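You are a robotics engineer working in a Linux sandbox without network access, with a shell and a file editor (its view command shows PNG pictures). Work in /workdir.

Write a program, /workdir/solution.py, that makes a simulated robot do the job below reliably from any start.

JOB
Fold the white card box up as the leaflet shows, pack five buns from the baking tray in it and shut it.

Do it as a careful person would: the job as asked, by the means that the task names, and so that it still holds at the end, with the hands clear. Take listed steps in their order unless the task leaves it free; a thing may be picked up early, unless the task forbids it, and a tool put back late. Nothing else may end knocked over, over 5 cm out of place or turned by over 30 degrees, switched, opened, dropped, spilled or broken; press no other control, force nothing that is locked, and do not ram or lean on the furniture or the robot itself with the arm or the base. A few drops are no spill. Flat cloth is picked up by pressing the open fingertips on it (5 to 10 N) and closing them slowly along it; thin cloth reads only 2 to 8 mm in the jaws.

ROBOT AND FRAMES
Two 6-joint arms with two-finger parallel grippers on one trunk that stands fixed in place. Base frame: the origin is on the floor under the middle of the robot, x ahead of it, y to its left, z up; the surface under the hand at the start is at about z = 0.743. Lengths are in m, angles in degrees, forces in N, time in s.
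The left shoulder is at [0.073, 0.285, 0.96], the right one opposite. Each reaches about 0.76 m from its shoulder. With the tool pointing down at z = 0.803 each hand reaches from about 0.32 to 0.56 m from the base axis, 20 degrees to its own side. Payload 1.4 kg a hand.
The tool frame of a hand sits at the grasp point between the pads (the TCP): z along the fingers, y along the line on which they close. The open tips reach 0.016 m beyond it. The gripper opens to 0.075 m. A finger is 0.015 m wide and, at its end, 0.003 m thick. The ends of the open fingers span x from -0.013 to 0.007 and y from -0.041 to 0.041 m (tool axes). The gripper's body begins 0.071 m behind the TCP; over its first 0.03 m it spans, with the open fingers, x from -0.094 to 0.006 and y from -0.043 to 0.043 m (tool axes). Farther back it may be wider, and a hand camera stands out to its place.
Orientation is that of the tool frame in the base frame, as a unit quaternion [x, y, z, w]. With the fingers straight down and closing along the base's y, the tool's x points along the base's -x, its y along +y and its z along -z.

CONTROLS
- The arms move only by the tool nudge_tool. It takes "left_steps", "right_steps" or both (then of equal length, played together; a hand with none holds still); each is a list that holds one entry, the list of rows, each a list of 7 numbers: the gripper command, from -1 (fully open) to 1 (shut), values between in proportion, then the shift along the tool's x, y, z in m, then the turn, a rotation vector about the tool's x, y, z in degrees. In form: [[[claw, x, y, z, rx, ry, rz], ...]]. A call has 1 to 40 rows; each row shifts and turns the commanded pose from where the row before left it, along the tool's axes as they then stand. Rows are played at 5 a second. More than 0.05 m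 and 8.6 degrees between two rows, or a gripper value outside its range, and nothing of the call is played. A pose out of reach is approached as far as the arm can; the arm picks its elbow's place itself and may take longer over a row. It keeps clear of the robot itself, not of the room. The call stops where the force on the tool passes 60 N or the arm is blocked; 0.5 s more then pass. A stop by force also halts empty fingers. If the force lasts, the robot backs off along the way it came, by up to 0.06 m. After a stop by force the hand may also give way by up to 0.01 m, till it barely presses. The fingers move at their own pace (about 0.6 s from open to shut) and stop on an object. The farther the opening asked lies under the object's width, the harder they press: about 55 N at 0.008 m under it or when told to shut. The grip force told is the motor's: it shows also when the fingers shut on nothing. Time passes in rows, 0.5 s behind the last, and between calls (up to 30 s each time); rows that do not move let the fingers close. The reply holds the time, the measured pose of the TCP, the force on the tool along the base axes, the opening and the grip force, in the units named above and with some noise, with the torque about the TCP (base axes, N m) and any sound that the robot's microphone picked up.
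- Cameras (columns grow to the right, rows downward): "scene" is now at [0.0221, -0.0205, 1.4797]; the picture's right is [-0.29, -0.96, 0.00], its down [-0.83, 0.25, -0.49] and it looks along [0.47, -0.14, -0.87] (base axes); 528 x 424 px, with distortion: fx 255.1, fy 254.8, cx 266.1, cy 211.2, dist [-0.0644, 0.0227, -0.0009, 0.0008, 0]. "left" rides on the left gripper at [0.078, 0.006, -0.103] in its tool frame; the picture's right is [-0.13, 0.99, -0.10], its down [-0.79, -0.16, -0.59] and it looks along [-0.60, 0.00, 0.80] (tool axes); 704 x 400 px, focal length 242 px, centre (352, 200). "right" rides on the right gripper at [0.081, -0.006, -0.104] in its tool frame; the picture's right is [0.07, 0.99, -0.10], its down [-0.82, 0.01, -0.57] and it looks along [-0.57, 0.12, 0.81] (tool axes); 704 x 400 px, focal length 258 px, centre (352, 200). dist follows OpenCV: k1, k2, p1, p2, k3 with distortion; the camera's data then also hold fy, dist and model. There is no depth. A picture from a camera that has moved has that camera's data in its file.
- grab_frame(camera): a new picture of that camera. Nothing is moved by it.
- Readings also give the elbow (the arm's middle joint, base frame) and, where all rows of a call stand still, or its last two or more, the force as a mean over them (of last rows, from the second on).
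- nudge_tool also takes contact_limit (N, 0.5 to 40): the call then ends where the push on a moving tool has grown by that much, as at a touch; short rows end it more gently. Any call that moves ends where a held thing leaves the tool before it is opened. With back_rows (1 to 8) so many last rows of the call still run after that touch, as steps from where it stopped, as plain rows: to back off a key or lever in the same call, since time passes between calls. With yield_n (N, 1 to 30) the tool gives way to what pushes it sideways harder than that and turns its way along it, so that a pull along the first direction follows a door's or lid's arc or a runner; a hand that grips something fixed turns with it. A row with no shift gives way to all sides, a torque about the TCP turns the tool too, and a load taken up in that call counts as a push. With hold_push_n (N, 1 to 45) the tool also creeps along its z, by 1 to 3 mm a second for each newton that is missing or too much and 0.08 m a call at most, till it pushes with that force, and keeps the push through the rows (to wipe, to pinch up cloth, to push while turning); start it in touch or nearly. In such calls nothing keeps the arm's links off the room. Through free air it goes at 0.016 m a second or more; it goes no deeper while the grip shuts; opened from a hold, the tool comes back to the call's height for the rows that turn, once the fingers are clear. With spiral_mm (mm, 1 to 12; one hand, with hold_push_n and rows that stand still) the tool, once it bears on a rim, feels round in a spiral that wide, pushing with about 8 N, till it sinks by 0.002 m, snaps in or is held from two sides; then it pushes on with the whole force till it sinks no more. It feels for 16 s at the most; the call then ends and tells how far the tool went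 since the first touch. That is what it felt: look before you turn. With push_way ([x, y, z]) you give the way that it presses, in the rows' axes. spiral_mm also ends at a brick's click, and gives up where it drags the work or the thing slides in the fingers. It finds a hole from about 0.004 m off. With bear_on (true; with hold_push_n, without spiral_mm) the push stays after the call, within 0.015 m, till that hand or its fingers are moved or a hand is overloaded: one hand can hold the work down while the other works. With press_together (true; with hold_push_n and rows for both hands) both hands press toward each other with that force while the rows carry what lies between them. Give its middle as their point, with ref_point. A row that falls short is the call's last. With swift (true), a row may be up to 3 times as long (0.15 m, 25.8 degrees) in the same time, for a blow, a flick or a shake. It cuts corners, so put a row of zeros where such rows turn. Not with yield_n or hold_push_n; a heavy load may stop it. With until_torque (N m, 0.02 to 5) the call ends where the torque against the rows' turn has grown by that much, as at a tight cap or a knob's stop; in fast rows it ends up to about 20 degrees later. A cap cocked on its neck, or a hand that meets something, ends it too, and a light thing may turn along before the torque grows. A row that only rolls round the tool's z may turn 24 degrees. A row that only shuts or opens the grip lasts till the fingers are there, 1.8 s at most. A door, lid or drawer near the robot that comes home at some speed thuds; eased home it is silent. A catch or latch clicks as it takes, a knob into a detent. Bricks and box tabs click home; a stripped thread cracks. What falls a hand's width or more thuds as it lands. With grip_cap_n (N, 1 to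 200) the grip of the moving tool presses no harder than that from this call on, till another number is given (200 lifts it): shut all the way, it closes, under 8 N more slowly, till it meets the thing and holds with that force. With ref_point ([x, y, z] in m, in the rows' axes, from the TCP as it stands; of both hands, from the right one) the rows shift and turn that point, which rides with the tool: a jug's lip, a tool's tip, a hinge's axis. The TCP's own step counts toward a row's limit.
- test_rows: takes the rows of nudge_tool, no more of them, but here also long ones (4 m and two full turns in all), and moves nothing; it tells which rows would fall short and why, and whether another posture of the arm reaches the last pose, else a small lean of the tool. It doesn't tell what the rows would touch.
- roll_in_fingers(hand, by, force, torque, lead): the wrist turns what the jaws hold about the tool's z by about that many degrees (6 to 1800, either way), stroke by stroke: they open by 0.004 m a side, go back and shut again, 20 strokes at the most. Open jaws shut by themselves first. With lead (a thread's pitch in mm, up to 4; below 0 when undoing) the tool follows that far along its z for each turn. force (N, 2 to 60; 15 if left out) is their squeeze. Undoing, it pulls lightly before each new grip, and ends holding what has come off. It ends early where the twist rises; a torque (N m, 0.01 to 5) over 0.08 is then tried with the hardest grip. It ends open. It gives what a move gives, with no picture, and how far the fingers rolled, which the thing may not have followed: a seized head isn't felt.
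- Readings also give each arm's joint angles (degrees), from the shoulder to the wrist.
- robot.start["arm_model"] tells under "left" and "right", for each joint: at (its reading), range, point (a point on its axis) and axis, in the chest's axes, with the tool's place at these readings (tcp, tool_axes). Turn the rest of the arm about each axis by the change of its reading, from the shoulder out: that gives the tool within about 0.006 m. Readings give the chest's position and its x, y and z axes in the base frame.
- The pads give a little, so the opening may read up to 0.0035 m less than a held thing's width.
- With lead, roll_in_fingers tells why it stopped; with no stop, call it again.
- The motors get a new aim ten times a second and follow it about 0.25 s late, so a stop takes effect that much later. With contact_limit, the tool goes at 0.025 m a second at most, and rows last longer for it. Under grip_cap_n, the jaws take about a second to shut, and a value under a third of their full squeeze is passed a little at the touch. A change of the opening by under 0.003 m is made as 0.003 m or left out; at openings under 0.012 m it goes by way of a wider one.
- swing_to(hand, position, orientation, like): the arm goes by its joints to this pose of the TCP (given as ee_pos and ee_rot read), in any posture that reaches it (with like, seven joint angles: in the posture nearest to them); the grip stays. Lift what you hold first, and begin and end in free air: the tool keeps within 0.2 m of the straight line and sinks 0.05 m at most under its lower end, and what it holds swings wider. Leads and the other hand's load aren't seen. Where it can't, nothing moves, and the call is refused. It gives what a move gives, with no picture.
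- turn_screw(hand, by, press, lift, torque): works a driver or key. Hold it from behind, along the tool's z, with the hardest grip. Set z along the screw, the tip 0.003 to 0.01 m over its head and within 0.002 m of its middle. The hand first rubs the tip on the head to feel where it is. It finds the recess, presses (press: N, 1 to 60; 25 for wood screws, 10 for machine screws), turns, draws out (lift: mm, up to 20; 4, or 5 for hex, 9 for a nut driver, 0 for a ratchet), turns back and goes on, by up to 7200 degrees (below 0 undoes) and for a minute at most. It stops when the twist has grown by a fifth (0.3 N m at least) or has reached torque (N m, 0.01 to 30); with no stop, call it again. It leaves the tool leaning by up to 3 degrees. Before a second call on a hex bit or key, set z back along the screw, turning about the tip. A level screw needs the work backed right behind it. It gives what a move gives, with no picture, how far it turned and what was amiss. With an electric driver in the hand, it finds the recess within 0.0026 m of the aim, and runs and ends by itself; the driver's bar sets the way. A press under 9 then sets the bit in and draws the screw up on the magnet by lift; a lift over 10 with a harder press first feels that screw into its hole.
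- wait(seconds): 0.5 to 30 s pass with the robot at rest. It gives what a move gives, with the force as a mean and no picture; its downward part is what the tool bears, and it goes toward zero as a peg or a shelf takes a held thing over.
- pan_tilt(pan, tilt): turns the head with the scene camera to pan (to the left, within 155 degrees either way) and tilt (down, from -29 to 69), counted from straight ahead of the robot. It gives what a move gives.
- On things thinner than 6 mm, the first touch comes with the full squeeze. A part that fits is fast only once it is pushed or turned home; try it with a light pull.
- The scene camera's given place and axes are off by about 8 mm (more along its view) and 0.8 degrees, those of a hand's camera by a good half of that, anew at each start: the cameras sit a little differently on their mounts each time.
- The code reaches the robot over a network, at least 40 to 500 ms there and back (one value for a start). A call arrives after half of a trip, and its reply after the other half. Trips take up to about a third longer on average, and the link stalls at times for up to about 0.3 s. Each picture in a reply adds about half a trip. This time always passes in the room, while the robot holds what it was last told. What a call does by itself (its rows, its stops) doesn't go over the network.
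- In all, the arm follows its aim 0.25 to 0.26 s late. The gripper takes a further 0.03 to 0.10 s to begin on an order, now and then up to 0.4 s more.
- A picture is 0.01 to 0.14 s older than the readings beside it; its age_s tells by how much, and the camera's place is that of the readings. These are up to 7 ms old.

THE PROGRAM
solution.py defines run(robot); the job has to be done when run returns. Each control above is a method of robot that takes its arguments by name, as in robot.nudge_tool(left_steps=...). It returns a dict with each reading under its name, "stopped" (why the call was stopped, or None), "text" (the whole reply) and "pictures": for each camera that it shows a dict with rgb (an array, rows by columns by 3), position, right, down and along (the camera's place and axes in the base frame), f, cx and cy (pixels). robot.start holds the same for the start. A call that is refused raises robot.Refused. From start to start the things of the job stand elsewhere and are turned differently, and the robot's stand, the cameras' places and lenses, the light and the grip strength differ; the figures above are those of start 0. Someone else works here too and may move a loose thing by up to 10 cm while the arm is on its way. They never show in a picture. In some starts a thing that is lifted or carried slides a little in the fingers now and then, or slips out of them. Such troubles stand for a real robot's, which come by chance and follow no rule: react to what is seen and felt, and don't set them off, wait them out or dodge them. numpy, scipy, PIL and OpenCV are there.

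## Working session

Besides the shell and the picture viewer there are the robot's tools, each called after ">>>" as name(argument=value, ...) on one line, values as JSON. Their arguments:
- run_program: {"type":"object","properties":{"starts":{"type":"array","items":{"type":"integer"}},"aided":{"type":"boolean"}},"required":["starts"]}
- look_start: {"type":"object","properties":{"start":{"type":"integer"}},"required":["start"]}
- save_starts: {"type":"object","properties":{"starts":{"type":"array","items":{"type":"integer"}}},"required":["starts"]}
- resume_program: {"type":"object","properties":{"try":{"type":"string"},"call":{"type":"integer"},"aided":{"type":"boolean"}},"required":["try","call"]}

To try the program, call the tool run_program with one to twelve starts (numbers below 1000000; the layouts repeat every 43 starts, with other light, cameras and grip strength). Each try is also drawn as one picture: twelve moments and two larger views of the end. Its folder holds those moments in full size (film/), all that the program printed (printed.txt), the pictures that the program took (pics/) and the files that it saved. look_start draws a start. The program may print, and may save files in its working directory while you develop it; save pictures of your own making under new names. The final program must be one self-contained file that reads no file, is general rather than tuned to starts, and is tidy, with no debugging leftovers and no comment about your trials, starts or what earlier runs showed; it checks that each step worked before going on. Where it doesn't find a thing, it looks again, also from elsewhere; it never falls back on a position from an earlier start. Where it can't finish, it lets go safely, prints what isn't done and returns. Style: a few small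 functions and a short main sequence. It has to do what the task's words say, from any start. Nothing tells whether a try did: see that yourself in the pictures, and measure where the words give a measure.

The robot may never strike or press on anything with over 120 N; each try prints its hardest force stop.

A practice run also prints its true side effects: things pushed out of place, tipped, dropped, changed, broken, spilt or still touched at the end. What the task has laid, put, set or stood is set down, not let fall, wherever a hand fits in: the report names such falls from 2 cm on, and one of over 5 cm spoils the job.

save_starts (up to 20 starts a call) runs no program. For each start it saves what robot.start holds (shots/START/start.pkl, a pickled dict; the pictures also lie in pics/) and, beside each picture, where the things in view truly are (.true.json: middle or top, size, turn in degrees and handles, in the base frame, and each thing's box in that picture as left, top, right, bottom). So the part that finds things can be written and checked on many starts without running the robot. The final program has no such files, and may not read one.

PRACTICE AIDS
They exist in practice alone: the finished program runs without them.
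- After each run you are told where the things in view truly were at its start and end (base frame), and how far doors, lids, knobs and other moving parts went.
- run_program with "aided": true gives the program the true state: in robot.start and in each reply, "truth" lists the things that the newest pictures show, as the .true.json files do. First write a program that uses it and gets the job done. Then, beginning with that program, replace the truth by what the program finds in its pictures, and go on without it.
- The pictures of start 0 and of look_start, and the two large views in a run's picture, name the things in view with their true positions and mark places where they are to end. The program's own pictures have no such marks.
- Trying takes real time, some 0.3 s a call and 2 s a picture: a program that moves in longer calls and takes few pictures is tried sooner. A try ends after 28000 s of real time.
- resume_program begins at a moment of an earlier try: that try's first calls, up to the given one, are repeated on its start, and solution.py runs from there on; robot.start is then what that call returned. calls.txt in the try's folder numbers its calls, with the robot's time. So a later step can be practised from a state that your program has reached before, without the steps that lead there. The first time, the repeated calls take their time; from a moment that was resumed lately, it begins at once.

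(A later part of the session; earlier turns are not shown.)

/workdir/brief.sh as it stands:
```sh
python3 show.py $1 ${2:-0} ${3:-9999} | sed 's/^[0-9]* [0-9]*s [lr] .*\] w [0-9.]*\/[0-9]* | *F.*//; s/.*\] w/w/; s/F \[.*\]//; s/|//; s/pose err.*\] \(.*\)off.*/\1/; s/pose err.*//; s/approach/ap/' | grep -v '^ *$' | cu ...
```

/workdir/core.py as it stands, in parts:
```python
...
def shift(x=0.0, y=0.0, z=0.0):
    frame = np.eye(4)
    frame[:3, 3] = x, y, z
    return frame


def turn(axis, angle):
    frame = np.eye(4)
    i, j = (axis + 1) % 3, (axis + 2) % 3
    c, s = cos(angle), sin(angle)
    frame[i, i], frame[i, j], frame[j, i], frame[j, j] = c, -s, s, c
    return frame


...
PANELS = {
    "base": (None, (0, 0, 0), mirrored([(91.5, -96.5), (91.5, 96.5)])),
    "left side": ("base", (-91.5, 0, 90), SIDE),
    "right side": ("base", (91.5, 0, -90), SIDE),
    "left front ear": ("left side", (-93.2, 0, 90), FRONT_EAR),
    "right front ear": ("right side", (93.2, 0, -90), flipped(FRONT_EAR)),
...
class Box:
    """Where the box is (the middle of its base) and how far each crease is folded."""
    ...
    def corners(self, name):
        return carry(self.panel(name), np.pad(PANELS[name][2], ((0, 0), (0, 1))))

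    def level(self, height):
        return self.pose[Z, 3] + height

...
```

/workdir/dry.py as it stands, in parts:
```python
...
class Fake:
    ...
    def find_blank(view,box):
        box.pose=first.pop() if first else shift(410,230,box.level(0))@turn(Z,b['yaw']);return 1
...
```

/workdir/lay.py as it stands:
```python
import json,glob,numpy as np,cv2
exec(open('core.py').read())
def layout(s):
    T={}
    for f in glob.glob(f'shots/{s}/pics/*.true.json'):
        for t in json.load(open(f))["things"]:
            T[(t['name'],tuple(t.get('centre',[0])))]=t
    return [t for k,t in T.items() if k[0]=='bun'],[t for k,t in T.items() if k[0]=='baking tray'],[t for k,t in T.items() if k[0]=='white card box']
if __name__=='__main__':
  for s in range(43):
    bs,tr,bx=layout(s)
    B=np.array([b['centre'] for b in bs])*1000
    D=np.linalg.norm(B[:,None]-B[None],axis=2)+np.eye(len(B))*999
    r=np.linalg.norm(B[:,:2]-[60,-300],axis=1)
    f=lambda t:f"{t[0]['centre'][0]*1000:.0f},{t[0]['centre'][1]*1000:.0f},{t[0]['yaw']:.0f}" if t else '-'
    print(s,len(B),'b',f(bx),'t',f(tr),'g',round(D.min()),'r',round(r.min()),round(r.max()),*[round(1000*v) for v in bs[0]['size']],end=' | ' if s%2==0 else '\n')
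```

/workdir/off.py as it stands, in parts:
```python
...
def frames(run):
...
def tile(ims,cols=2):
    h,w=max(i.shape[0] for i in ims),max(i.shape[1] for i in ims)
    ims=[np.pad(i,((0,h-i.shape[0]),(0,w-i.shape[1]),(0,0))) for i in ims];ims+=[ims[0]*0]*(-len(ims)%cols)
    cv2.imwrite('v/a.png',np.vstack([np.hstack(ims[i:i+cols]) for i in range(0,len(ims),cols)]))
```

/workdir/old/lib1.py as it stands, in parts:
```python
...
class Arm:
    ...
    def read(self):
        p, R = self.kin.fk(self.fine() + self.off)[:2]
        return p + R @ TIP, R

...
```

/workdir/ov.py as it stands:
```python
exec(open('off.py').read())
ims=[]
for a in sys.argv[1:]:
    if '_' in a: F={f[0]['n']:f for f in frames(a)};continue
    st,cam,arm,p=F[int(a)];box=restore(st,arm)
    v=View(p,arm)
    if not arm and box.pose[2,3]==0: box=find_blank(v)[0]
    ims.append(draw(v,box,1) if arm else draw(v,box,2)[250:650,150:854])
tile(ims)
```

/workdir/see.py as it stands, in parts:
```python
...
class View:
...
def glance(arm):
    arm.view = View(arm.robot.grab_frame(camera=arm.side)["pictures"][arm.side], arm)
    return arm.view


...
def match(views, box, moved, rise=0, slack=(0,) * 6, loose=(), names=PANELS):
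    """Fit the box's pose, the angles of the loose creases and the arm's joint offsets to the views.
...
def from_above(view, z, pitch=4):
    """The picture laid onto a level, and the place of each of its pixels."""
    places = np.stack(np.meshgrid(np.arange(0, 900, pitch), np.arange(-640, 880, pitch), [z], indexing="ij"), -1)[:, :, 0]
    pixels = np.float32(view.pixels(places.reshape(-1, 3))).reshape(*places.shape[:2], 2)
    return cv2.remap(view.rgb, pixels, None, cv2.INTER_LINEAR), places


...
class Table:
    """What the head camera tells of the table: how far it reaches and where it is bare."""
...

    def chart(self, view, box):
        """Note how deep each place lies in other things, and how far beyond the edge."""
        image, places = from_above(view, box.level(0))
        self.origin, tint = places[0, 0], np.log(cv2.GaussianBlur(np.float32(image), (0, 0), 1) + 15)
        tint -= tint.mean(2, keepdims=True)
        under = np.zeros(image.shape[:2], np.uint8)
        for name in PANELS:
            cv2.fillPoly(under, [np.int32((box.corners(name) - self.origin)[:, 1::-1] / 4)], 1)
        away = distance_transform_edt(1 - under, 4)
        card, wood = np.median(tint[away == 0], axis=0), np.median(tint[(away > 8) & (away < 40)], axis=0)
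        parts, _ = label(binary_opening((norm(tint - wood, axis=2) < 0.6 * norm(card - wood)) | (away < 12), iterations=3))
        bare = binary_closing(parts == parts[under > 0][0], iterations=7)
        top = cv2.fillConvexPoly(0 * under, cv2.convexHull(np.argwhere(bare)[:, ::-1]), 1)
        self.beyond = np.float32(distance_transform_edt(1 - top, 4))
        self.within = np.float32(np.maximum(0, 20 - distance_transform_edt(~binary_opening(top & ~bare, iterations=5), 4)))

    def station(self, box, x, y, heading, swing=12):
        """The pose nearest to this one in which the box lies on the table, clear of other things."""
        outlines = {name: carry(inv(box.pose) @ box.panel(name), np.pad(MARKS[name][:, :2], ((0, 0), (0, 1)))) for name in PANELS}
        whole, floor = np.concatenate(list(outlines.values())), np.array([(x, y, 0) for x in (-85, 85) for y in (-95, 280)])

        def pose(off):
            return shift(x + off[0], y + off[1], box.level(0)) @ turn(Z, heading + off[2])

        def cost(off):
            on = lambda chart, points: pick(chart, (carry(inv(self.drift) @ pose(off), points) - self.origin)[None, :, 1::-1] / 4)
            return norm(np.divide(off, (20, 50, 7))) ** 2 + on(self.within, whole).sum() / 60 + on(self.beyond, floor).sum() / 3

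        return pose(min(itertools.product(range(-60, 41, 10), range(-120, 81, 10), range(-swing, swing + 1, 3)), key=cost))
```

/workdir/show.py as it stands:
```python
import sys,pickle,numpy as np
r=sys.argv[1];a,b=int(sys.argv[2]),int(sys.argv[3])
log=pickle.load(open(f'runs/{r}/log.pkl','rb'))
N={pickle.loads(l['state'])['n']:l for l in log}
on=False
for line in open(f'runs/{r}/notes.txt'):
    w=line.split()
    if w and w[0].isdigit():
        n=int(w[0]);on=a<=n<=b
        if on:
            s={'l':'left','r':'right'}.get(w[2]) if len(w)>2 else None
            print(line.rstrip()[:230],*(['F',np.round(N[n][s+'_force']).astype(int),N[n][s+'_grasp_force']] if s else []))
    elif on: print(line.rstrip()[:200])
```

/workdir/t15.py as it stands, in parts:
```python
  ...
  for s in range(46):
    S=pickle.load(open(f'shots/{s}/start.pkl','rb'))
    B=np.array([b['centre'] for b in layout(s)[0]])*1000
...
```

```bash
cd /workdir && python3 strokes.py 073_start0 140 1700 | awk 'NR<8 || (NR>19 && NR<28) || NR>33' | head -50
```

```text
166 Ls 75/71(7) 60/74(4) 43/113(-4) 24/135(4) 23/134(12) 23/134(13) 75/79(1) -> 79
186 Ls 75/79(8) 51/85(1) 33/125(2) 22/123(16) 21/127(20) 21/127(20) 75/79(-1) -> 79
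206 Ls 75/79(7) 54/81(3) 31/123(3) 21/118(18) 21/124(22) 21/125(22) 75/79(0) -> 79
226 Ls 75/79(7) 59/79(5) 29/121(1) 22/118(19) 22/124(22) 22/124(22) 75/79(1) -> 79
246 Ls 75/79(7) 59/79(4) 38/118(-3) 22/131(11) 22/132(17) 22/132(17) 75/79(0) -> 79
266 Ls 74/79(8) 59/79(5) 41/119(-4) 24/136(6) 23/135(12) 23/135(12) 75/80(0) -> 80
286 Ls 75/80(8) 56/80(4) 37/118(-1) 22/130(12) 22/131(18) 22/130(18) 75/80(1) -> 80
!! FAILED the left side would not fold ['raise_the_sides:946', 'crease:715']
569 Ls 75/81(7) 54/83(2) 38/129(-3) 22/135(9) 22/135(15) 22/135(15) 75/81(-2) -> 81
589 Ls 75/81(7) 55/81(1) 35/128(-2) 23/125(13) 22/127(17) 22/127(17) 75/81(-2) -> 81
609 Ls 75/81(9) 57/80(5) 40/122(-3) 31/136(2) 23/135(11) 23/135(14) 75/81(1) -> 81
629 Ls 75/81(8) 57/81(4) 42/123(-5) 25/136(5) 22/135(13) 22/135(14) 75/81(1) -> 81
649 Rs 74/0(-5) 64/0(-3) 63/14(-4) 51/2(-11) 51/2(-5) 39/2(-8) 39/2(-3) -> 2 10
671 Rs 75/2(0) 65/3(-1) 52/5(-6) 39/5(-8) 38/5(-3) 38/5(-3) 75/5(0) -> 5
691 Rs 74/5(-5) 64/5(-3) 63/19(-4) 55/30(-2) 54/39(3) 49/44(3) 46/40(3) -> 17 20
!! FAILED the right side would not fold ['raise_the_sides:947', 'crease:715']
860 Rs 75/79(-2) 49/90(-9) 38/124(-7) 22/135(1) 21/134(2) 21/134(2) 75/80(-1) -> 80
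880 Rs 75/80(-1) 60/80(-4) 39/117(-9) 29/135(-5) 22/135(1) 22/134(3) 75/80(-4) -> 80
900 Rs 75/80(0) 57/80(-4) 39/123(-9) 24/135(-2) 21/134(0) 21/134(1) 75/80(0) -> 80
## 2 raise_the_sides call 918 box 385 227 745 -3 Ls80 Rs80
## 3 calibrate_the_right_arm call 929 box 385 227 745 -3 Ls?80 Rs?80
## 4 fold_the_ears call 988 box 416 229 745 -5 Ls81 Rs80 LF83 RF82 LB87 RB?87
990 iw 75/0+0(-3) 66/0+0(-3) 66/6+6(-6) 54/11+11(-2) 54/15+16(4) 49/15+22(6) 49/15+22(8) -> 2 5
1012 iw 75/2+6(0) 63/2+6(-3) 62/7+12(-3) 55/12+18(-1) 54/16+23(3) 49/17+28(6) 49/18+28(8) -> 4 11
1034 iw 75/4+9(1) 63/4+9(-1) 56/12+19(0) 50/16+25(5) 48/22+28(8) 48/23+27(9) 75/8+9(4) -> 8 14
1054 iw 75/8+9(0) 64/8+9(-2) 58/17+19(-3) 50/22+24(2) 45/29+26(8) 45/31+25(10) 75/13+10(2) -> 13 18
1074 iw 75/13+10(1) 60/15+12(-3) 41/37+34(-10) 41/37+45(-4) 40/37+52(-3) 40/37+52(-3) 75/18+27(0) -> 18 44
1094 iw 75/18+27(1) 35/32+47(-14) 23/29+75(-3) 14/28+87(4) 13/28+95(7) 13/28+95(7) 75/19+54(4) -> 19 74
1114 iw 75/19+54(1) 59/19+54(-3) 35/23+68(-11) 16/23+93(-2) 14/25+99(6) 14/25+99(7) 75/19+57(2) -> 19 75
1134 iw 75/19+57(1) 57/19+57(-5) 31/24+78(-12) 20/22+103(-3) 12/22+103(6) 12/22+104(9) 75/19+60(2) -> 19 77
1154 iw 75/19+60(0) 56/19+60(-5) 30/21+82(-12) 18/23+111(-2) 14/21+110(6) 14/21+110(7) 75/19+64(1) -> 19 82
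!! FAILED the inner wall would not fold ['crease_the_front:970', 'crease:715']
1192 fw 75/-3(-3) 60/-3(-4) 56/10(-5) 56/20(-5) 53/28(-3) 50/37(0) 47/36(3) -> 14 17
1214 fw 75/14(-3) 61/19(-4) 54/36(-2) 49/47(1) 44/54(4) 44/54(6) 75/24(1) -> 24 27
## 5 crease_the_front call 1232 box 418 232 745 -6 Ls81 Rs79 LF83 RF80 LB87 RB86 fw24 wt?64 iw19
1245 iw 74/19+64(-4) 74/19+64(0) 75/19+64(4) 75/19+64(7) 75/19+64(7) 75/19+64(8) 75/19+64(8) -> 98 89
## 6 lock_the_front call 1305 box 396 205 744 -27 Ls89 Rs89 LF?83 RF?90 LB87 RB86 fw?90 wt?81 iw?98
1314 fl 75/0(1) 65/0(0) 64/14(-1) 62/28(-3) 51/9(1) 39/9(2) 39/9(6) -> 9 13
1336 fl 75/9(0) 69/10(1) 64/33(-2) 55/48(1) 40/47(9) 40/48(15) 75/24(2) -> 24
1356 fl 75/24(0) 64/25(1) 57/46(0) 46/61(5) 40/68(12) 40/68(14) 75/37(3) -> 37
1376 fl 75/37(2) 54/60(-4) 48/81(-4) 48/89(-2) 48/94(-1) 48/94(-1) 75/53(0) -> 53
1396 Ls 74/89(5) 66/89(4) 52/89(13) 52/89(9) 52/89(8) 40/89(10) 40/89(6) -> 89
1418 Ls 74/89(5) 66/89(3) 53/89(12) 52/89(8) 52/89(8) 40/89(10) 40/89(6) -> 89
1440 Ls 74/89(5) 65/89(2) 52/89(10) 52/89(6) 51/89(5) 39/89(8) 39/89(4) -> 89
1462 Ls 73/89(6) 66/89(2) 52/89(10) 52/89(7) 52/89(5) 39/89(9) 39/89(4) -> 89
1484 Ls 74/89(5) 65/89(4) 52/89(12) 52/89(8) 52/89(7) 41/89(10) 41/89(6) -> 89
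1506 Ls 74/89(5) 65/89(4) 52/89(11) 51/89(7) 51/89(6) 39/89(9) 39/89(5) -> 89
1528 Ls 75/89(4) 65/89(4) 52/89(11) 51/89(7) 51/89(7) 40/89(9) 40/89(5) -> 89
1550 Ls 74/89(6) 66/89(3) 53/89(11) 52/89(8) 52/89(6) 40/89(10) 40/89(5) -> 89
1572 Ls 75/89(4) 64/89(4) 52/89(11) 52/89(7) 52/89(5) 40/89(9) 40/89(5) -> 89
```

```bash
cd /workdir && python3 show.py 073_start7 404 465 | cut -c1-160; echo; python3 show.py 073_start0 1243 1295 | cut -c1-160
```

```text
404 532s r [  77 -163  108] err [ 42 -18  42  -1   2  -8] w 75.0/75 | F [1 0 3] 0.0
406 534s r [  37 -146   61] err [ 2  0 -4  0 -1  0] w 75.0/75 | F [ 0 -1  0] 0.0
    approach 0.31 pose err [-0.5  2.   0.3 -0.1] RF 79/82 LB 90/85 wt 0/12 iw 84/74 off [0. 0. 0. 0. 0. 0.]
409 536s r [  57 -110   24] err [2 4 0 0 0 0] w 75.0/75 | fw26 wt13 iw83 F [-1  1  3] 0.1
411 537s r [  56 -110   25] err [ 1 -2 -5 -1  0  0] w 75.0/75 | iw82 F [-2 -1  1] 0.1
413 539s r [  55 -106   34] err [ 0 -4 -6 -2  0  0] w 75.0/75 | fw32 iw76 F [-1 -2 -1] 0.0
415 540s r [ 55 -99  43] err [ 0 -5 -6 -2 -1  0] w 75.0/75 | fw43 iw74 F [ 0  1 -1] 0.1
417 541s r [ 55 -92  49] err [ 0 -7 -5 -2 -1  0] w 75.0/75 | fw53 wt12 F [-3 -3  0] 0.1
419 542s r [ 55 -87  53] err [ 0 -9 -4 -2 -1  0] w 75.0/75 | Rs81 RF83 fw60 F [-4 -6 -1] 0.1
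421 544s r [ 55 -76  58] err [ 0 -5 -1 -2 -1  0] w 75.0/75 | Ls80 Rs80 RF87 fw79 F [-3 -6  1] 0.2
423 545s r [ 54 -70  59] err [-1  1  1 -1 -1  0] w 75.0/75 | RF90 fw89 F [-4 -5  0] 0.1
425 546s r [ 57 -75  56] err [ 2  2  1  0 -1  0] w 60.3/60 | RF93 fw91 F [-2  3 -1] 1.6
427 547s r [ 55 -81  51] err [ 0  2  0  0 -1  0] w 46.0/46 | RF92 F [ 0 -1 -1] 1.8
429 548s r [ 55 -82  48] err [ 0  2  2  0 -1  0] w 39.1/39 | wt14 iw84 F [-4 -5  0] 0.9
431 550s r [ 56 -83  52] err [ 1  1  8  0 -1  0] w 34.3/34 | wt12 iw92 F [ -6 -10   2] 0.3
433 551s r [ 53 -84  49] err [-2  2  7  1 -1  0] w 31.7/32 | Ls81 Rs81 RF91 wt13 iw97 F [-5 -6  9] 1.9
435 552s r [ 52 -84  44] err [-3  1  4  0  0  0] w 31.3/32 | Ls82 Rs82 RF92 wt16 iw99 F [-1 -1 14] 0.2
437 554s r [ 52 -85  38] err [-3  1  3  0  0  0] w 31.1/32 | Ls83 Rs83 wt21 iw102 F [-2 -2 20] 0.0
439 555s r [ 51 -85  28] err [-4  0 -2  0  1  0] w 31.7/32 | Ls84 Rs84 wt27 iw107 F [-2 -3 24] 2.2
441 557s r [ 49 -86  12] err [ -6   0 -13   0   2   0] w 33.1/32 | Ls85 Rs85 RF91 wt34 iw112 F [-2 -3 27] 9.1
443 559s r [ 56 -89  20] err [ 1 -2  0  0  0 -1] w 28.5/28 | 402 208 733 -24 tilt 1 Ls87 Rs87 RF90 fw90 wt37 iw116 stopped in row 4 (right hand): the held thing
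445 560s r [ 54 -91  16] err [-1 -4  6  0  6 -1] w 21.4/22 | 401 209 733 -24 wt41 iw123 stopped in row 3 (right hand): the held thing left the tool; the command
447 562s r [ 52 -89  16] err [-3 -2  6 -1  3  0] w 21.2/22 | 400 213 733 -23 wt44 iw118 F [ 1 -4 25] 2.8
449 563s r [ 53 -92  21] err [-2 -1 11  0  3  0] w 14.3/15 | 398 213 733 -24 Ls88 Rs88 wt51 iw121 stopped in row 3 (right hand): the held thing left the tool; t
451 565s r [ 50 -96   8] err [-5 -5 -2 -2  2  0] w 14.3/15 | 398 214 733 -23 wt66 iw107 F [-1 -3 35] 2.5
453 566s r [ 50 -98   7] err [-5 -5 -3 -2  1  0] w 10.3/10 | wt69 iw110 F [ 0  0 39] 13.6
455 567s r [ 50 -98   7] err [-5 -5 -3 -2  1  0] w 10.3/10 | F [ 1  2 41] 13.4
457 569s r [ 50 -99   6] err [-5 -5 -4 -2  1  0] w 9.2/0 | wt72 iw109 F [ 1  0 40] 32.5
459 571s r [ 50 -99   6] err [-5 -5 -4 -2  1  0] w 9.2/0 | iw108 F [ 0  0 40] 32.1
461 579s r [ 50 -98  46] err [ -5  -4 -24  -2   0   0] w 25.3/25 | 390 207 737 -25 tilt 3 Ls87 Rs87 RF89 fw88 wt52 iw96 bw3 F [ 0 -1 -2] 1.0
463 588s r [ 191 -688  221] err [38 24 -6 -4  1 19] w 74.5/75 | 392 210 733 -24 Ls82 Rs83 LF84 RF82 fw52 iw74 F [ 1 -1  1] 0.0
465 589s r [ 150 -710  225] err [-3  2 -1 -1  0  0] w 74.5/75 | F [-2  1 -1] 0.1

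1243 1694s r [  73 -161  114] err [ 39 -17  47   0   3  -8] w 74.2/75 | F [-1 -3  0] 0.1
1245 1696s r [  37 -142   70] err [2 3 2 0 0 0] w 74.2/75 | F [0 0 0] 0.0
    approach 0.08 pose err [4.5 4.8 2.2 1.6] RF 94/80 LB 90/87 fw 27/24 wt 0/64 iw 82/19 off [0. 0. 0. 0. 0. 0.]
1248 1700s r [  57 -109   31] err [2 4 4 0 0 0] w 74.2/75 | F [-3 -4  3] 0.0
1250 1701s r [  55 -107   30] err [ 0  0 -1 -1  0  0] w 74.2/75 | F [-2 -4  1] 0.2
1252 1703s r [  55 -104   35] err [ 0 -4 -6 -2  0  0] w 74.6/75 | fw29 F [1 2 0] 0.4
1254 1705s r [ 56 -99  44] err [ 1 -7 -5 -3  0  0] w 74.6/75 | fw40 F [-1 -2 -1] 1.3
1256 1706s r [ 57 -92  50] err [ 2 -7 -5 -3  0  0] w 74.6/75 | fw51 F [-1  2 -3] 1.1
1258 1708s r [ 56 -86  53] err [ 1 -8 -4 -2  0  0] w 74.6/75 | Rs78 RF81 fw59 F [-3 -4  0] 0.9
1260 1709s r [ 56 -78  53] err [ 1 -8 -6 -3  0  0] w 74.6/75 | Ls80 RF83 fw67 F [-3 -6 -1] 2.2
1262 1711s r [ 56 -75  55] err [ 1 -4 -4 -2  0  0] w 74.9/75 | RF89 fw74 wt62 F [-1 -4 -1] 1.5
1264 1713s r [ 56 -78  54] err [ 1 -1 -2 -1  0  0] w 61.7/60 | RF93 fw79 wt58 iw22 F [ 0 -2  0] 10.4
1266 1715s r [ 56 -88  48] err [ 1 -6 -3 -2  0  0] w 56.1/46 | Ls81 Rs81 RF84 fw63 wt60 iw41 F [-2 -3  0] 29.0
1268 1717s r [ 56 -84  47] err [1 0 0 0 0 0] w 55.4/39 | Ls82 Rs82 RF92 fw68 wt59 iw44 F [-2 -6  0] 30.4
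1270 1719s r [ 56 -74  42] err [ 1 11 -2  2  0  0] w 54.8/34 | Ls87 Rs87 RF109 fw82 wt58 iw48 F [ 0 -6 -1] 30.8
1272 1721s r [ 53 -83  34] err [-2  3 -8  0  1  0] w 50.2/32 | Ls89 Rs89 RF89 fw77 wt34 iw90 F [4 3 4] 28.7
1274 1723s r [ 52 -83  32] err [-3  2 -8  0  2  0] w 49.5/32 | wt28 iw96 F [ 3  4 10] 29.4
1276 1726s r [ 45 -81   5] err [-10   5 -30   1   5   0] w 31.4/32 | 400 203 745 -27 Ls87 Rs87 fw88 wt63 iw90 stopped in row 4 (right hand): the held thing left
1278 1728s r [ 37 -83  -4] err [-18   2 -34   1   7   0] w 31.0/32 | 398 203 744 -27 wt65 F [ 0 -4 18] 0.0
1280 1730s r [ 36 -84  -6] err [-19   2 -31   1   7   0] w 31.0/32 | iw89 F [ 1 -3 23] 0.1
1282 1732s r [ 37 -83  -4] err [-18   5 -24   1   7   0] w 29.4/28 | wt66 iw90 F [ 1 -3 19] 8.0
1284 1734s r [ 42 -86   6] err [-13   2  -4   2   8  -1] w 21.5/22 | 397 205 745 -27 Ls89 Rs89 RF90 fw89 wt82 iw84 stopped in row 4 (right hand): the held thing
1286 1736s r [ 39 -92  -5] err [-16  -1 -15   0   7   0] w 19.1/15 | 397 205 746 -27 tilt 1 Ls88 Rs88 wt80 iw88 F [ 1 -2 30] 25.4
1288 1738s r [ 38 -93  -6] err [-17   0 -16   0   7   0] w 18.5/10 | wt79 iw89 F [ 1 -1 36] 26.1
1290 1740s r [ 37 -94  -7] err [-18   0 -17   0   7   0] w 18.2/10 | wt78 iw90 F [ 0 -2 40] 26.0
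1292 1742s r [ 37 -94  -7] err [-18   0 -17   0   7   0] w 17.5/0 | iw91 F [ 0 -4 41] 26.6
1294 1744s r [ 37 -94  -7] err [-18   0 -17   0   7   0] w 17.2/0 | wt77 iw92 F [ 1  0 41] 26.8
```

```bash
cd /workdir && python3 show.py 051_start7 363 435 | cut -c1-150; python3 show.py 073_start10 77 86 | cut -c1-150; python3 show.py 073_start8 128 140 | cut -c1-150;  grep TEST runs/073_start8/notes.txt | head -2 | cut -c1-200
```

```text
363 598s l [-1 11 -2] err [-1  1 -3  0  0  0] w 0.0/0 | LB81 F [ 1  0 29] 28.9
## pinned
ease 14.154219325266524
365 606s r [  73 -163  113] err [ 39 -17  49   0   3  -8] w 74.7/75 | Ls84 F [ 0 -2  0] 0.1
367 608s r [  33 -147   67] err [-1 -1  2  0  0  0] w 74.7/75 | F [ 0 -1  0] 0.1
    approach 0.38 pose err [-2.9  2.   0.6 -0.1] Ls 87/84 LB 86/81 off [0. 0. 0. 0. 0. 0.]
370 610s r [  55 -113   26] err [0 2 3 0 0 0] w 74.7/75 | F [-2 -3  3] 0.0
372 611s r [  54 -110   27] err [-1 -2 -1 -1  0  0] w 74.7/75 | fw27 iw87 F [-1 -1  0] 0.0
374 612s r [  56 -107   33] err [ 1 -5 -6 -1  0  0] w 75.0/75 | fw31 iw86 F [-2 -2 -2] 0.4
376 613s r [  54 -101   41] err [-1 -7 -7 -2  0  0] w 75.0/75 | fw42 F [-1 -2  0] 0.4
378 615s r [ 54 -91  50] err [-1 -6 -4 -2  0  0] w 75.0/75 | fw55 F [-2 -3  2] 0.7
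380 616s r [ 55 -87  53] err [ 0 -9 -4 -2  0 -1] w 75.0/75 | Ls83 Rs79 RF82 fw60 F [-4 -4 -2] 1.5
382 617s r [ 55 -75  58] err [ 0 -5 -1 -1  0  0] w 75.0/75 | Ls82 Rs78 RF87 fw81 F [-4 -5  0] 1.2
384 618s r [ 54 -71  59] err [-1  0  0  0  0  0] w 75.0/75 | RF89 fw87 F [-2 -3  0] 0.9
386 620s r [ 54 -75  56] err [-1  2  0  0  0  0] w 59.8/60 | RF94 fw91 F [-3 -4  1] 1.7
388 621s r [ 57 -81  52] err [2 2 1 1 0 0] w 46.7/46 | RF91 F [-1 -1 -1] 1.5
390 622s r [ 55 -82  51] err [0 2 4 1 0 0] w 38.9/39 | RF90 wt2 iw88 F [-1  0 -1] 1.0
392 623s r [ 55 -82  54] err [ 0  3 10  1 -1  0] w 34.0/34 | Rs79 RF91 wt3 iw92 F [-6 -8  3] 0.8
394 625s r [ 53 -83  50] err [-2  3  8  0  0  0] w 31.7/32 | Rs80 wt4 iw98 F [-4 -9  9] 4.3
397 626s r [ 52 -83  46] err [-3  2  6  1  0  0] w 31.5/32 | RF90 fw90 wt5 iw103 F [-1 -3 13] 3.5
400 628s r [ 51 -84  39] err [-4  2  4  1  0  0] w 30.6/32 | Rs82 RF91 fw91 wt11 iw107 F [ 1  1 19] 0.0
403 630s r [ 49 -85  31] err [-6  1  1  1  1  0] w 30.8/32 | Ls83 Rs83 wt17 iw110 F [-1 -3 23] 0.1
406 631s r [ 48 -85  19] err [-7  0 -6  0  2  0] w 32.2/32 | Ls84 Rs84 wt25 iw113 F [ 1 -1 28] 6.4
409 632s r [ 49 -85  12] err [-6  2 -8  1  2  0] w 29.0/28 | Ls86 Rs86 RF90 fw90 wt34 iw116 F [ 0 -1 21] 7.7
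412 635s r [ 53 -89  20] err [-2 -2 10  0  3  0] w 22.3/22 | 400 203 733 -24 Ls87 Rs87 wt37 iw122 stopped in row 4 (right hand): the held thing left t
415 637s r [ 52 -92  20] err [-3 -1 10  0  3 -1] w 13.6/15 | 399 205 733 -24 Ls88 Rs88 wt49 stopped in row 5 (right hand): the held thing left the too
417 639s r [ 49 -96   7] err [-6 -5 -3 -2  2  0] w 13.1/15 | wt53 iw120 F [-2 -3 34] 2.3
420 641s r [ 51 -98   6] err [-4 -4 -4  0  1 -1] w 10.3/10 | 399 206 733 -24 Ls89 Rs89 wt82 iw98 heard: click, click F [-1  2 36] 0.7
423 642s r [ 51 -98   5] err [-4 -5 -5  0  0 -2] w 10.3/10 | wt89 iw92 F [ 0  3 38] 0.7
426 644s r [ 52 -98   5] err [-3 -5 -5 -1  1 -1] w 9.4/0 | wt90 iw91 F [-2 -1 40] 32.4
429 645s r [ 52 -98   5] err [-3 -5 -5 -1  1 -1] w 9.4/0 | F [-2 -1 39] 31.4
## rolled
432 649s r [ 53 -96  58] err [ -2  -3 -12  -1   0   0] w 25.3/25 | 397 205 733 -23 fw89 wt88 F [ 0 -2 -1] 0.0
## off
78 100s l [ -62 -133   95] err [0 0 0 0 0 0] w 75.0/75 | F [1 0 0] 0.0
    look 0.79 pose err [ 5.1  0.1 -2.4 -1.9] off [ 0.   0.   0.  -0.4  0.5  0. ]
81 104s l [-100   15   27] err [-4  0  2  0  1  0] w 75.0/75 | 420 288 738 -35 Ls34 F [0 1 3] 0.1
    approach 0.72 pose err [-4.4  3.5 -1.4 -3.3] Ls 47/34 off [ 0.  -0.  -0.1 -0.5  0.6  0. ]
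84 106s l [-102    9   -2] err [-7 -6 -2 -1  2  0] w 75.0/75 | 420 287 738 -35 Ls2 F [ 0  0 25] 0.1
86 108s l [-94  10  -1] err [-2 -5 -2 -1  1  0] w 60.9/16 | F [ 0 -1 21] 2.3
129 189s l [-46 -63  95] err [ 2  0  0 -1  0  0] w 74.8/75 | F [-1  0  0] 0.2
    look 0.90 pose err [ 0.2 -1.4  7.7 -0.8] off [ 0.   0.  -0.  -0.2  0.4 -0. ]
132 196s l [-98   0  31] err [ 3  0  1  0 -1  0] w 2.1/0 | 439 229 743 10 Ls81 F [-1 -1  0] 33.8
134 200s l [-138   22   80] err [-1 -1  4  0  0  0] w 75.0/75 | 406 229 743 1 Ls72 F [0 1 0] 0.1
136 202s l [-107   69   97] err [ 0 -1  2  0  0  0] w 75.0/75 | F [-1 -1  0] 0.0
    look 0.95 pose err [-1.2  0.5  7.7 -0.6] off [-0. -0. -0.  0. -0.  0.]
139 205s l [-85  15  24] err [-3  0 -1  0  0  0] w 75.0/75 | F [-1  0  1] 0.0
    approach 0.94 pose err [ 0.8 -3.2  7.7 -0.7] off [-0.  -0.1 -0.1 -0.  -0.1  0. ]
   TEST left hand would fall short: row 13, 14 (row 13: the arm would meet the robot's body; short by 0.024 m and 0.0 degrees; no clear posture reaches the last pose from here; it does with the tool t
   TEST left hand would fall short: row 12, 13, 14 (row 12: the arm would meet the robot's body; short by 0.003 m and 3.0 degrees; no clear posture reaches the last pose from here; it does with the to
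```

```bash
cd /workdir && python3 ov.py 073_start7 407 492 073_start0 1246 073_start10 346
```

```text
(no output)
```

View /workdir/v/a.png

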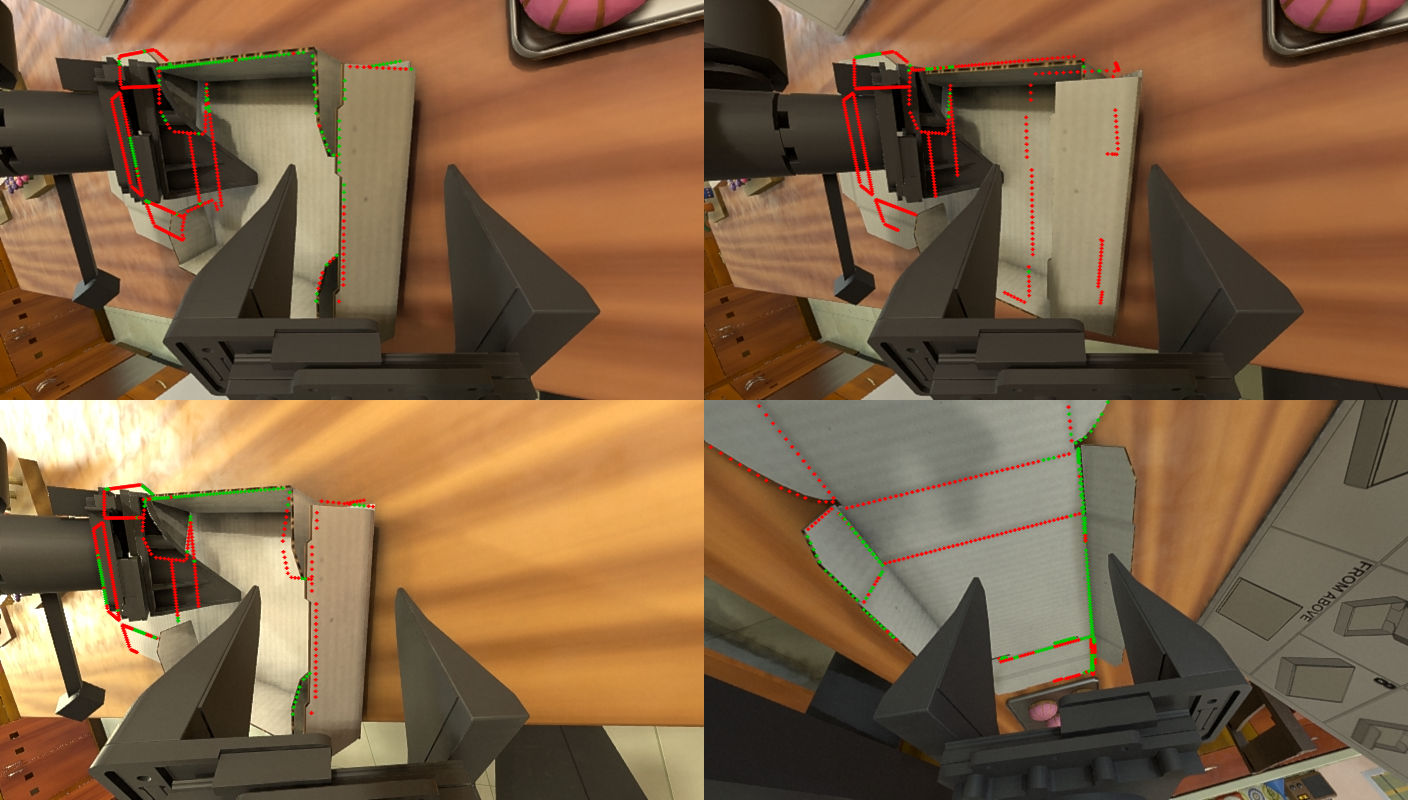

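```bash
cd /workdir && python3 show.py 073_start0 930 988 | cut -c1-150 | grep -v look; python3 show.py 073_start7 200 249 | cut -c1-150| grep -v look | sed 's/^[0-9]* [0-9]*s//'; cat > charts.py <<'EOF'
exec(open('off.py').read())
ims=[]
for run in sys.argv[1:]:
    F=[f for f in frames(run) if f[1]=='scene']
    T=Table(types.SimpleNamespace(pan_tilt=lambda **k:0));box=Box(np.eye(4))
    v=View(F[0][3]);find_blank(v,box);T.chart(v,box)
    im,pl=from_above(v,box.level(0));im=np.ascontiguousarray(im[...,::-1])
    im[T.within>19]=im[T.within>19]//2+np.uint8([127,0,0]);im[T.beyond>0]//=2
    im=np.ascontiguousarray(im[25:215,30:370][::-1,::-1]);cv2.putText(im,run,(2,14),0,.5,(0,255,255),2);ims.append(im)
tile(ims,3 if len(ims)<10 else 4)
EOF
python3 charts.py 073_start{0,7,8,10,20,28}
```

```text
931 1216s l [-98  -1  31] err [-1 -1 -1  0  0  0] w 2.3/0 | 384 228 744 -3 Ls85 F [1 0 3] 28.7
933 1220s l [-78  -1  79] err [ 1 -1  2  0  0  0] w 74.9/75 | 406 228 745 -2 Ls81 F [ 0  0 -2] 0.0
935 1223s l [-40 138  96] err [ 1 -2  1  0  0  0] w 74.9/75 | F [-1  0  0] 0.0
938 1233s r [  66 -181    3] err [1 2 2 0 0 0] w 0.0/0 | F [ 5  1 -1] 9.8
940 1234s r [  63 -185   -6] err [-2 -2 -7 -1  1  0] w 0.0/0 | F [ 1  1 12] 9.5
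942 1236s l [-42 136  97] err [0 0 0 0 0 0] w 74.9/75 | F [-2 -1  0] 0.0
945 1247s l [-103 -128   28] err [-5  5 -4  1  1  0] w 2.3/0 | 408 228 745 -2 Ls86 F [0 0 0] 33.0
947 1249s l [-103 -128   28] err [-5  5 -4  1  1  0] w 2.3/0 | F [0 1 1] 33.3
949 1258s l [-73 -63  32] err [-17  33 -46  -5   1  53] w 2.3/25 | 416 230 748 -4 tilt 1 Ls85 LF143 F [-6  0  0] 33.1
951 1263s l [-56 -94  76] err [ 0  1 -1  0  0  0] w 25.4/25 | 417 231 745 -5 Ls81 LF83 F [ 3 -1 -2] 0.0
953 1265s l [-58  46  92] err [-1  1 -3  0  0  0] w 74.9/75 | F [1 0 0] 0.2
956 1274s l [-95 133  34] err [ 4  0  2  0 -1  0] w 2.3/0 | Ls83 LB-2 F [-1 -1  1] 32.4
958 1283s l [-76  60  37] err [-20 -33 -41   6   0 -61] w 2.0/25 | 418 231 745 -5 Ls85 LB152 F [1 1 0] 33.0
960 1292s l [-55  93  81] err [1 1 3 0 0 0] w 25.1/25 | 417 231 745 -5 Ls81 LB88 F [-1 -1 -2] 0.0
962 1294s l [-55  93  99] err [1 1 4 0 0 0] w 74.9/75 | F [ 2 -1  1] 0.0
965 1301s r [ -69 -187   -4] err [-4 -4 -5 -1  0  0] w 0.0/0 | 416 229 745 -5 LB87 F [ 2  1 14] 9.7
967 1302s l [-57  92  99] err [0 0 0 0 0 0] w 74.9/75 | F [2 0 0] 0.0
970 1310s l [ 96 131  29] err [-2 -2 -3  0  0 -1] w 2.3/0 | Rs84 RB-3 F [1 0 2] 33.0
972 1319s l [73 54 31] err [ 18 -39 -46   6   0  60] w 2.3/25 | RB151 F [ 2 -1  0] 33.5
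974 1328s l [55 90 74] err [-1 -2 -3  0  1 -1] w 25.4/25 | 415 229 745 -5 Rs80 RB87 F [-3  0 -2] 0.1
976 1331s l [-6 88 92] err [-1  0 -3  0  0 -1] w 74.9/75 | F [1 0 0] 0.0
979 1339s l [  92 -133   30] err [-6  0 -3  0  2  0] w 2.3/0 | 416 229 745 -5 Rs83 F [-2  1  0] 34.1
981 1348s l [ 66 -67  34] err [ 11  28 -43  -6   0 -53] w 2.3/25 | 416 229 746 -5 tilt 1 Rs84 RF141 fw-3 F [-9  2 -1] 34.0
983 1353s l [ 55 -97  79] err [-1 -2  1  0  0  0] w 25.4/25 | 416 229 745 -5 Rs80 RF82 F [-8  2 -1] 0.0
985 1356s l [-70 -35  97] err [-1 -1  2  0  0  0] w 74.9/75 | F [2 0 0] 0.0
988 1364s r [-113 -741  215] err [ 1 -1  1  0  0  0] w 74.2/75 | F [ 1 -1  0] 0.0
## 4 fold_the_ears call 988 box 416 229 745 -5 Ls81 Rs80 LF83 RF82 LB87 RB?87
 r [  64 -187   -3] err [-1 -4 -5 -1  1  0] w 0.0/0 | F [-4 -3 10] 27.4
 r [  64 -187   -5] err [-1 -4 -6 -1  1  0] w 0.0/0 | F [-5 -1 14] 27.3
 l [  3  78 133] err [ 4 -2  3  0  0  0] w 75.0/75 | F [-1  0  0] 0.0
 l [ -94 -130   30] err [ 0  4 -3  0 -1  0] w 2.3/0 | 412 231 733 1 Ls85 LF5 F [0 1 1] 40.8
 l [-72 -64  32] err [-16  32 -45  -6   1  54] w 2.3/25 | 420 234 735 -1 LF144 fw-3 F [-1  2 -2] 41.0
 l [-58 -94  76] err [-2  2 -2  0  0  0] w 25.3/25 | 421 234 733 -2 Ls81 LF84 F [ 5 -2 -2] 0.0
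 l [ -59 -165   94] err [-3  0 -1  0  1  0] w 75.0/75 | F [-2  1 -1] 0.0
 l [-97 133  29] err [-1  0 -3  0  0  0] w 2.3/0 | 420 234 733 -1 Ls84 F [1 0 1] 47.0
 l [-72  64  34] err [-17 -28 -44   6   0 -56] w 2.1/25 | 422 235 734 -2 LB147 F [-2  0 -2] 47.5
 l [-57  96  76] err [-1  3 -1  0  0  0] w 25.1/25 | 422 235 733 -2 Ls82 LB86 F [ 1  0 -1] 0.2
 l [-115   94   93] err [ 1  3 -2  0  0  0] w 75.0/75 | F [2 0 0] 0.1
 r [ -67 -189   -2] err [-2 -6 -4 -1  0  0] w 0.0/0 | 421 232 733 -2 F [ 2  3 13] 27.3
 l [-118   89   95] err [-2 -1  0  0  0  0] w 75.0/75 | F [ 0  0 -1] 0.1
 l [ 96 134  32] err [-1  1 -1  0  0  0] w 2.3/0 | Rs83 F [1 0 1] 43.0
 l [73 55 34] err [ 18 -37 -43   6   0  60] w 2.3/25 | Rs84 RB152 F [-4 -2 -1] 43.2
 l [55 92 79] err [1 0 2 0 0 0] w 25.3/25 | 420 232 733 -2 Rs82 RB87 F [-1  0 -1] 0.1
 l [58 20 97] err [ 0 -3  2  0  0  0] w 75.0/75 | F [-9  0  0] 0.0
 l [  94 -132   31] err [-1  1 -1  0  0  0] w 2.3/0 | Rs84 F [ 0 -1  1] 37.7
 l [ 71 -67  34] err [ 17  28 -43  -5  -1 -54] w 2.3/25 | 420 232 734 -2 tilt 1 Rs86 RF140 fw-3 F [-6  0  1] 38.0
 l [ 55 -94  74] err [ 0  1 -3  0  0  0] w 25.3/25 | 420 232 733 -2 Rs82 RF82 F [-3  1 -1] 0.1
 l [ -5 -97  93] err [ 0  1 -2  0  0  0] w 75.0/75 | F [2 0 1] 0.1
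 r [-130 -742  226] err [ 0 -1  0  1  0  0] w 75.0/75 | F [0 0 0] 0.1
## 4 fold_the_ears call 249 box 420 232 733 -2 Ls82 Rs82 LF84 RF82 LB86 RB87
```

View /workdir/v/a.png

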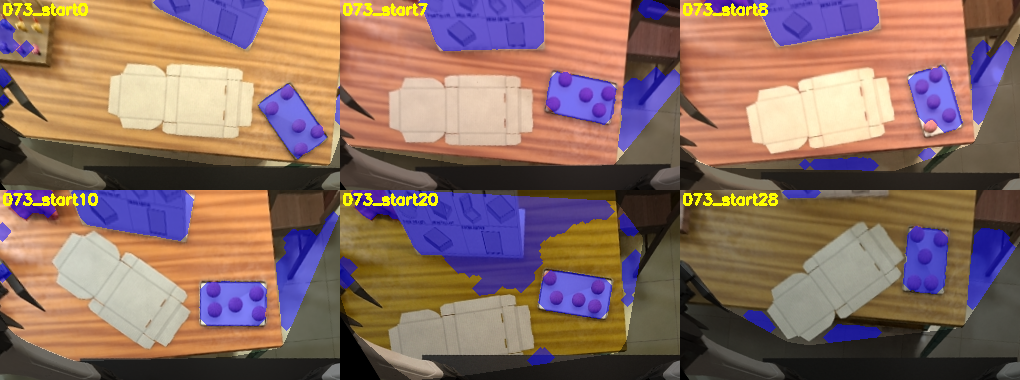

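```bash
cd /workdir && cat > t19.py <<'EOF'
exec(open('off.py').read())
ims=[]
for run in sys.argv[1:]:
    F=[f for f in frames(run) if f[1]=='scene']
    box=Box(np.eye(4));v=View(F[0][3]);find_blank(v,box)
    pickle.dump((F[0][3],box.pose),open(f'v/park_{run}.pkl','wb'))
    im,pl=from_above(v,box.level(0))
    tint=np.log(cv2.GaussianBlur(np.float32(im),(0,0),1)+15);br=tint.mean(2,keepdims=True);tint-=0.7*br
    g=np.sqrt(sum((np.gradient(tint,axis=a)**2).sum(2) for a in (0,1)))
    if run[-2:] in ('20','28','t8'):
      for i in (im[...,::-1],np.uint8(np.clip(g*3000,0,255))[...,None].repeat(3,2)):
        ims.append(cv2.resize(np.ascontiguousarray(i[25:215,30:370][::-1,::-1]),None,fx=1.5,fy=1.5))
tile(ims,2)
EOF
python3 t19.py 073_start{0,7,8,10,20,28}
```

```text
(no output)
```

View /workdir/v/a.png

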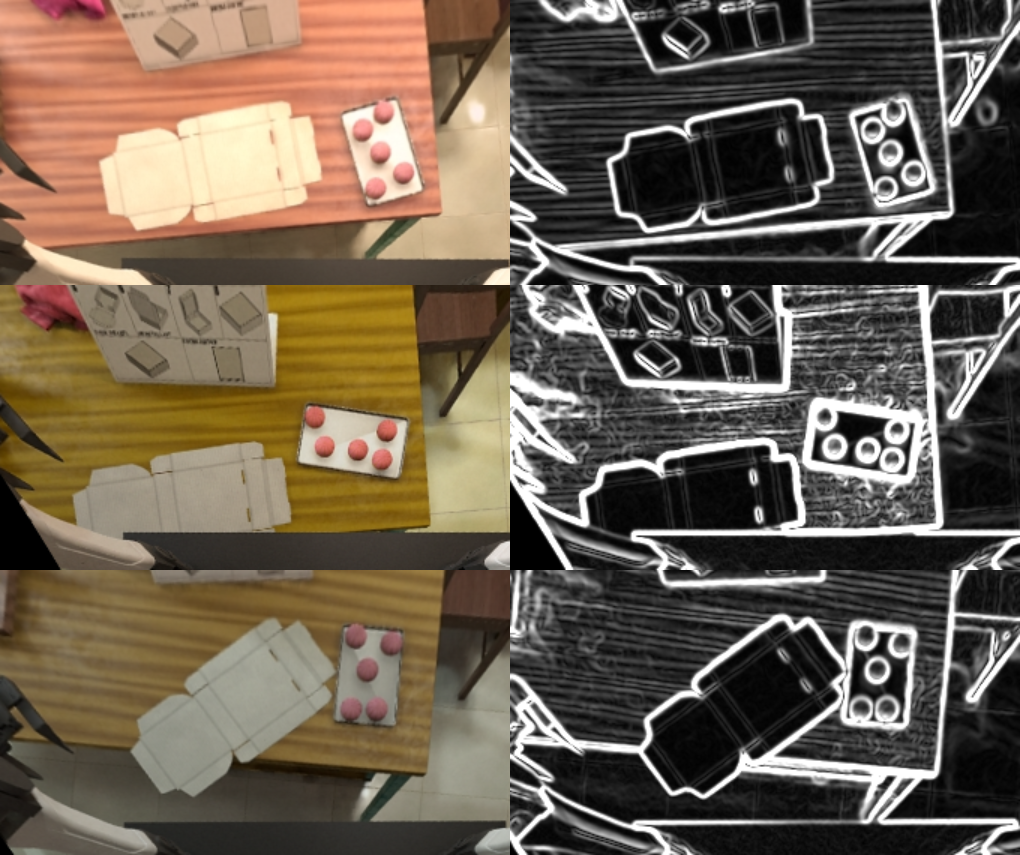

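```bash
cd /workdir && python3 - <<'EOF'
s=open('see.py').read()
a=s.index('    def chart(');b=s.index('    def station(')
s=s[:a]+'''    def chart(self, view, box):
        """Note how deep each place lies in other things, and how far beyond the edge."""
        image, places = from_above(view, box.level(0))
        self.origin, tint = places[0, 0], np.log(cv2.GaussianBlur(np.float32(image), (0, 0), 1) + 50)
        tint -= 0.85 * tint.mean(2, keepdims=True)
        under = np.zeros(image.shape[:2], np.uint8)
        for name in PANELS:
            cv2.fillPoly(under, [np.int32((box.corners(name) - self.origin)[:, 1::-1] / 4)], 1)
        away = distance_transform_edt(1 - under, 4)
        wood = np.median(tint[(away > 8) & (away < 50) & (places[..., X] > box.pose[X, 3] - 40)], axis=0)
        contrast = norm(np.median(tint[away == 0], axis=0) - wood)
        even = norm(np.concatenate(np.gradient(tint, axis=(0, 1)), 2), axis=2) < 0.12 * contrast
        parts, _ = label(binary_opening(even & (norm(tint - wood, axis=2) < 0.8 * contrast), iterations=2))
        bare = parts == 1 + np.bincount(parts[away < 80], minlength=2)[1:].argmax()
        top = cv2.fillConvexPoly(0 * under, cv2.convexHull(np.argwhere(bare)[:, ::-1]), 1)
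        things = binary_opening((top > 0) & ~bare & (away > 10), iterations=6)
        self.beyond = np.float32(distance_transform_edt(1 - top, 4))
        self.within = np.float32(np.maximum(0, 16 - distance_transform_edt(~things, 4)) + distance_transform_edt(things, 4))

'''+s[b:]
open('see.py','w').write(s)
EOF
cat > t16.py <<'EOF'
exec(open('off.py').read())
import glob
from lay import layout
exec(open('off.py').read())
ims=[];E={}
def one(name,v,box,show):
    T=Table(types.SimpleNamespace(pan_tilt=lambda **k:0));T.chart(v,box)
    im,pl=from_above(v,box.level(0));im=np.ascontiguousarray(im[...,::-1])
    e=[int(4*np.argmax(T.beyond[:,(y+640)//4]==0)) for y in (-100,100,300)];E[name]=e
    print(name,*e,end=' | ')
    im[T.within>15]=im[T.within>15]//2+np.uint8([127,0,0]);im[T.beyond>0]//=3
    im=np.ascontiguousarray(im[25:215,30:370][::-1,::-1]);cv2.putText(im,str(name),(2,14),0,.5,(0,255,255),2)
    if show: ims.append(im)
for f in sorted(glob.glob('v/park_*.pkl')):
    p,pose=pickle.load(open(f,'rb'));one(f[7:-4],View(p),Box(pose),1)
for s in range(43):
    v=View(pickle.load(open(f'shots/{s}/start.pkl','rb'))['pictures']['scene'])
    b=layout(s)[2][0];box=Box(shift(*np.multiply(1000,b['centre']))@turn(Z,b['yaw']));match([v],box,15)
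    one(s,v,box,str(s) in sys.argv)
pickle.dump(E,open('edges.pkl','wb'))
tile(ims,4)
EOF
python3 t16.py 2 12 18 27 37 33
```

```text
073_start0 240 256 276 | 073_start10 220 200 192 | 073_start20 208 212 220 | 073_start28 336 352 368 | 073_start7 208 220 236 | 073_start8 272 256 236 | 0 0 608 500 | 1 0 0 628 | 2 0 0 476 | 3 0 0 624 | 4 188 204 0 | 5 0 0 592 | 6 0 0 524 | 7 212 224 240 | 8 0 0 0 | 9 0 0 412 | 10 228 212 204 | 11 300 308 0 | 12 0 708 584 | 13 0 640 528 | 14 0 0 0 | 15 0 0 512 | 16 196 0 0 | 17 0 0 212 | 18 792 0 0 | 19 0 0 640 | 20 212 228 296 | 21 0 0 772 | 22 240 240 244 | 23 0 0 528 | 24 0 0 628 | 25 256 280 0 | 26 200 156 112 | 27 0 620 488 | 28 332 352 0 | 29 0 0 564 | 30 0 0 608 | 31 316 308 0 | 32 0 612 500 | 33 196 244 0 | 34 216 216 0 | 35 0 0 0 | 36 240 232 224 | 37 0 0 612 | 38 216 232 248 | 39 204 0 0 | 40 264 0 0 | 41 0 0 424 | 42 196 196 200 | 
```

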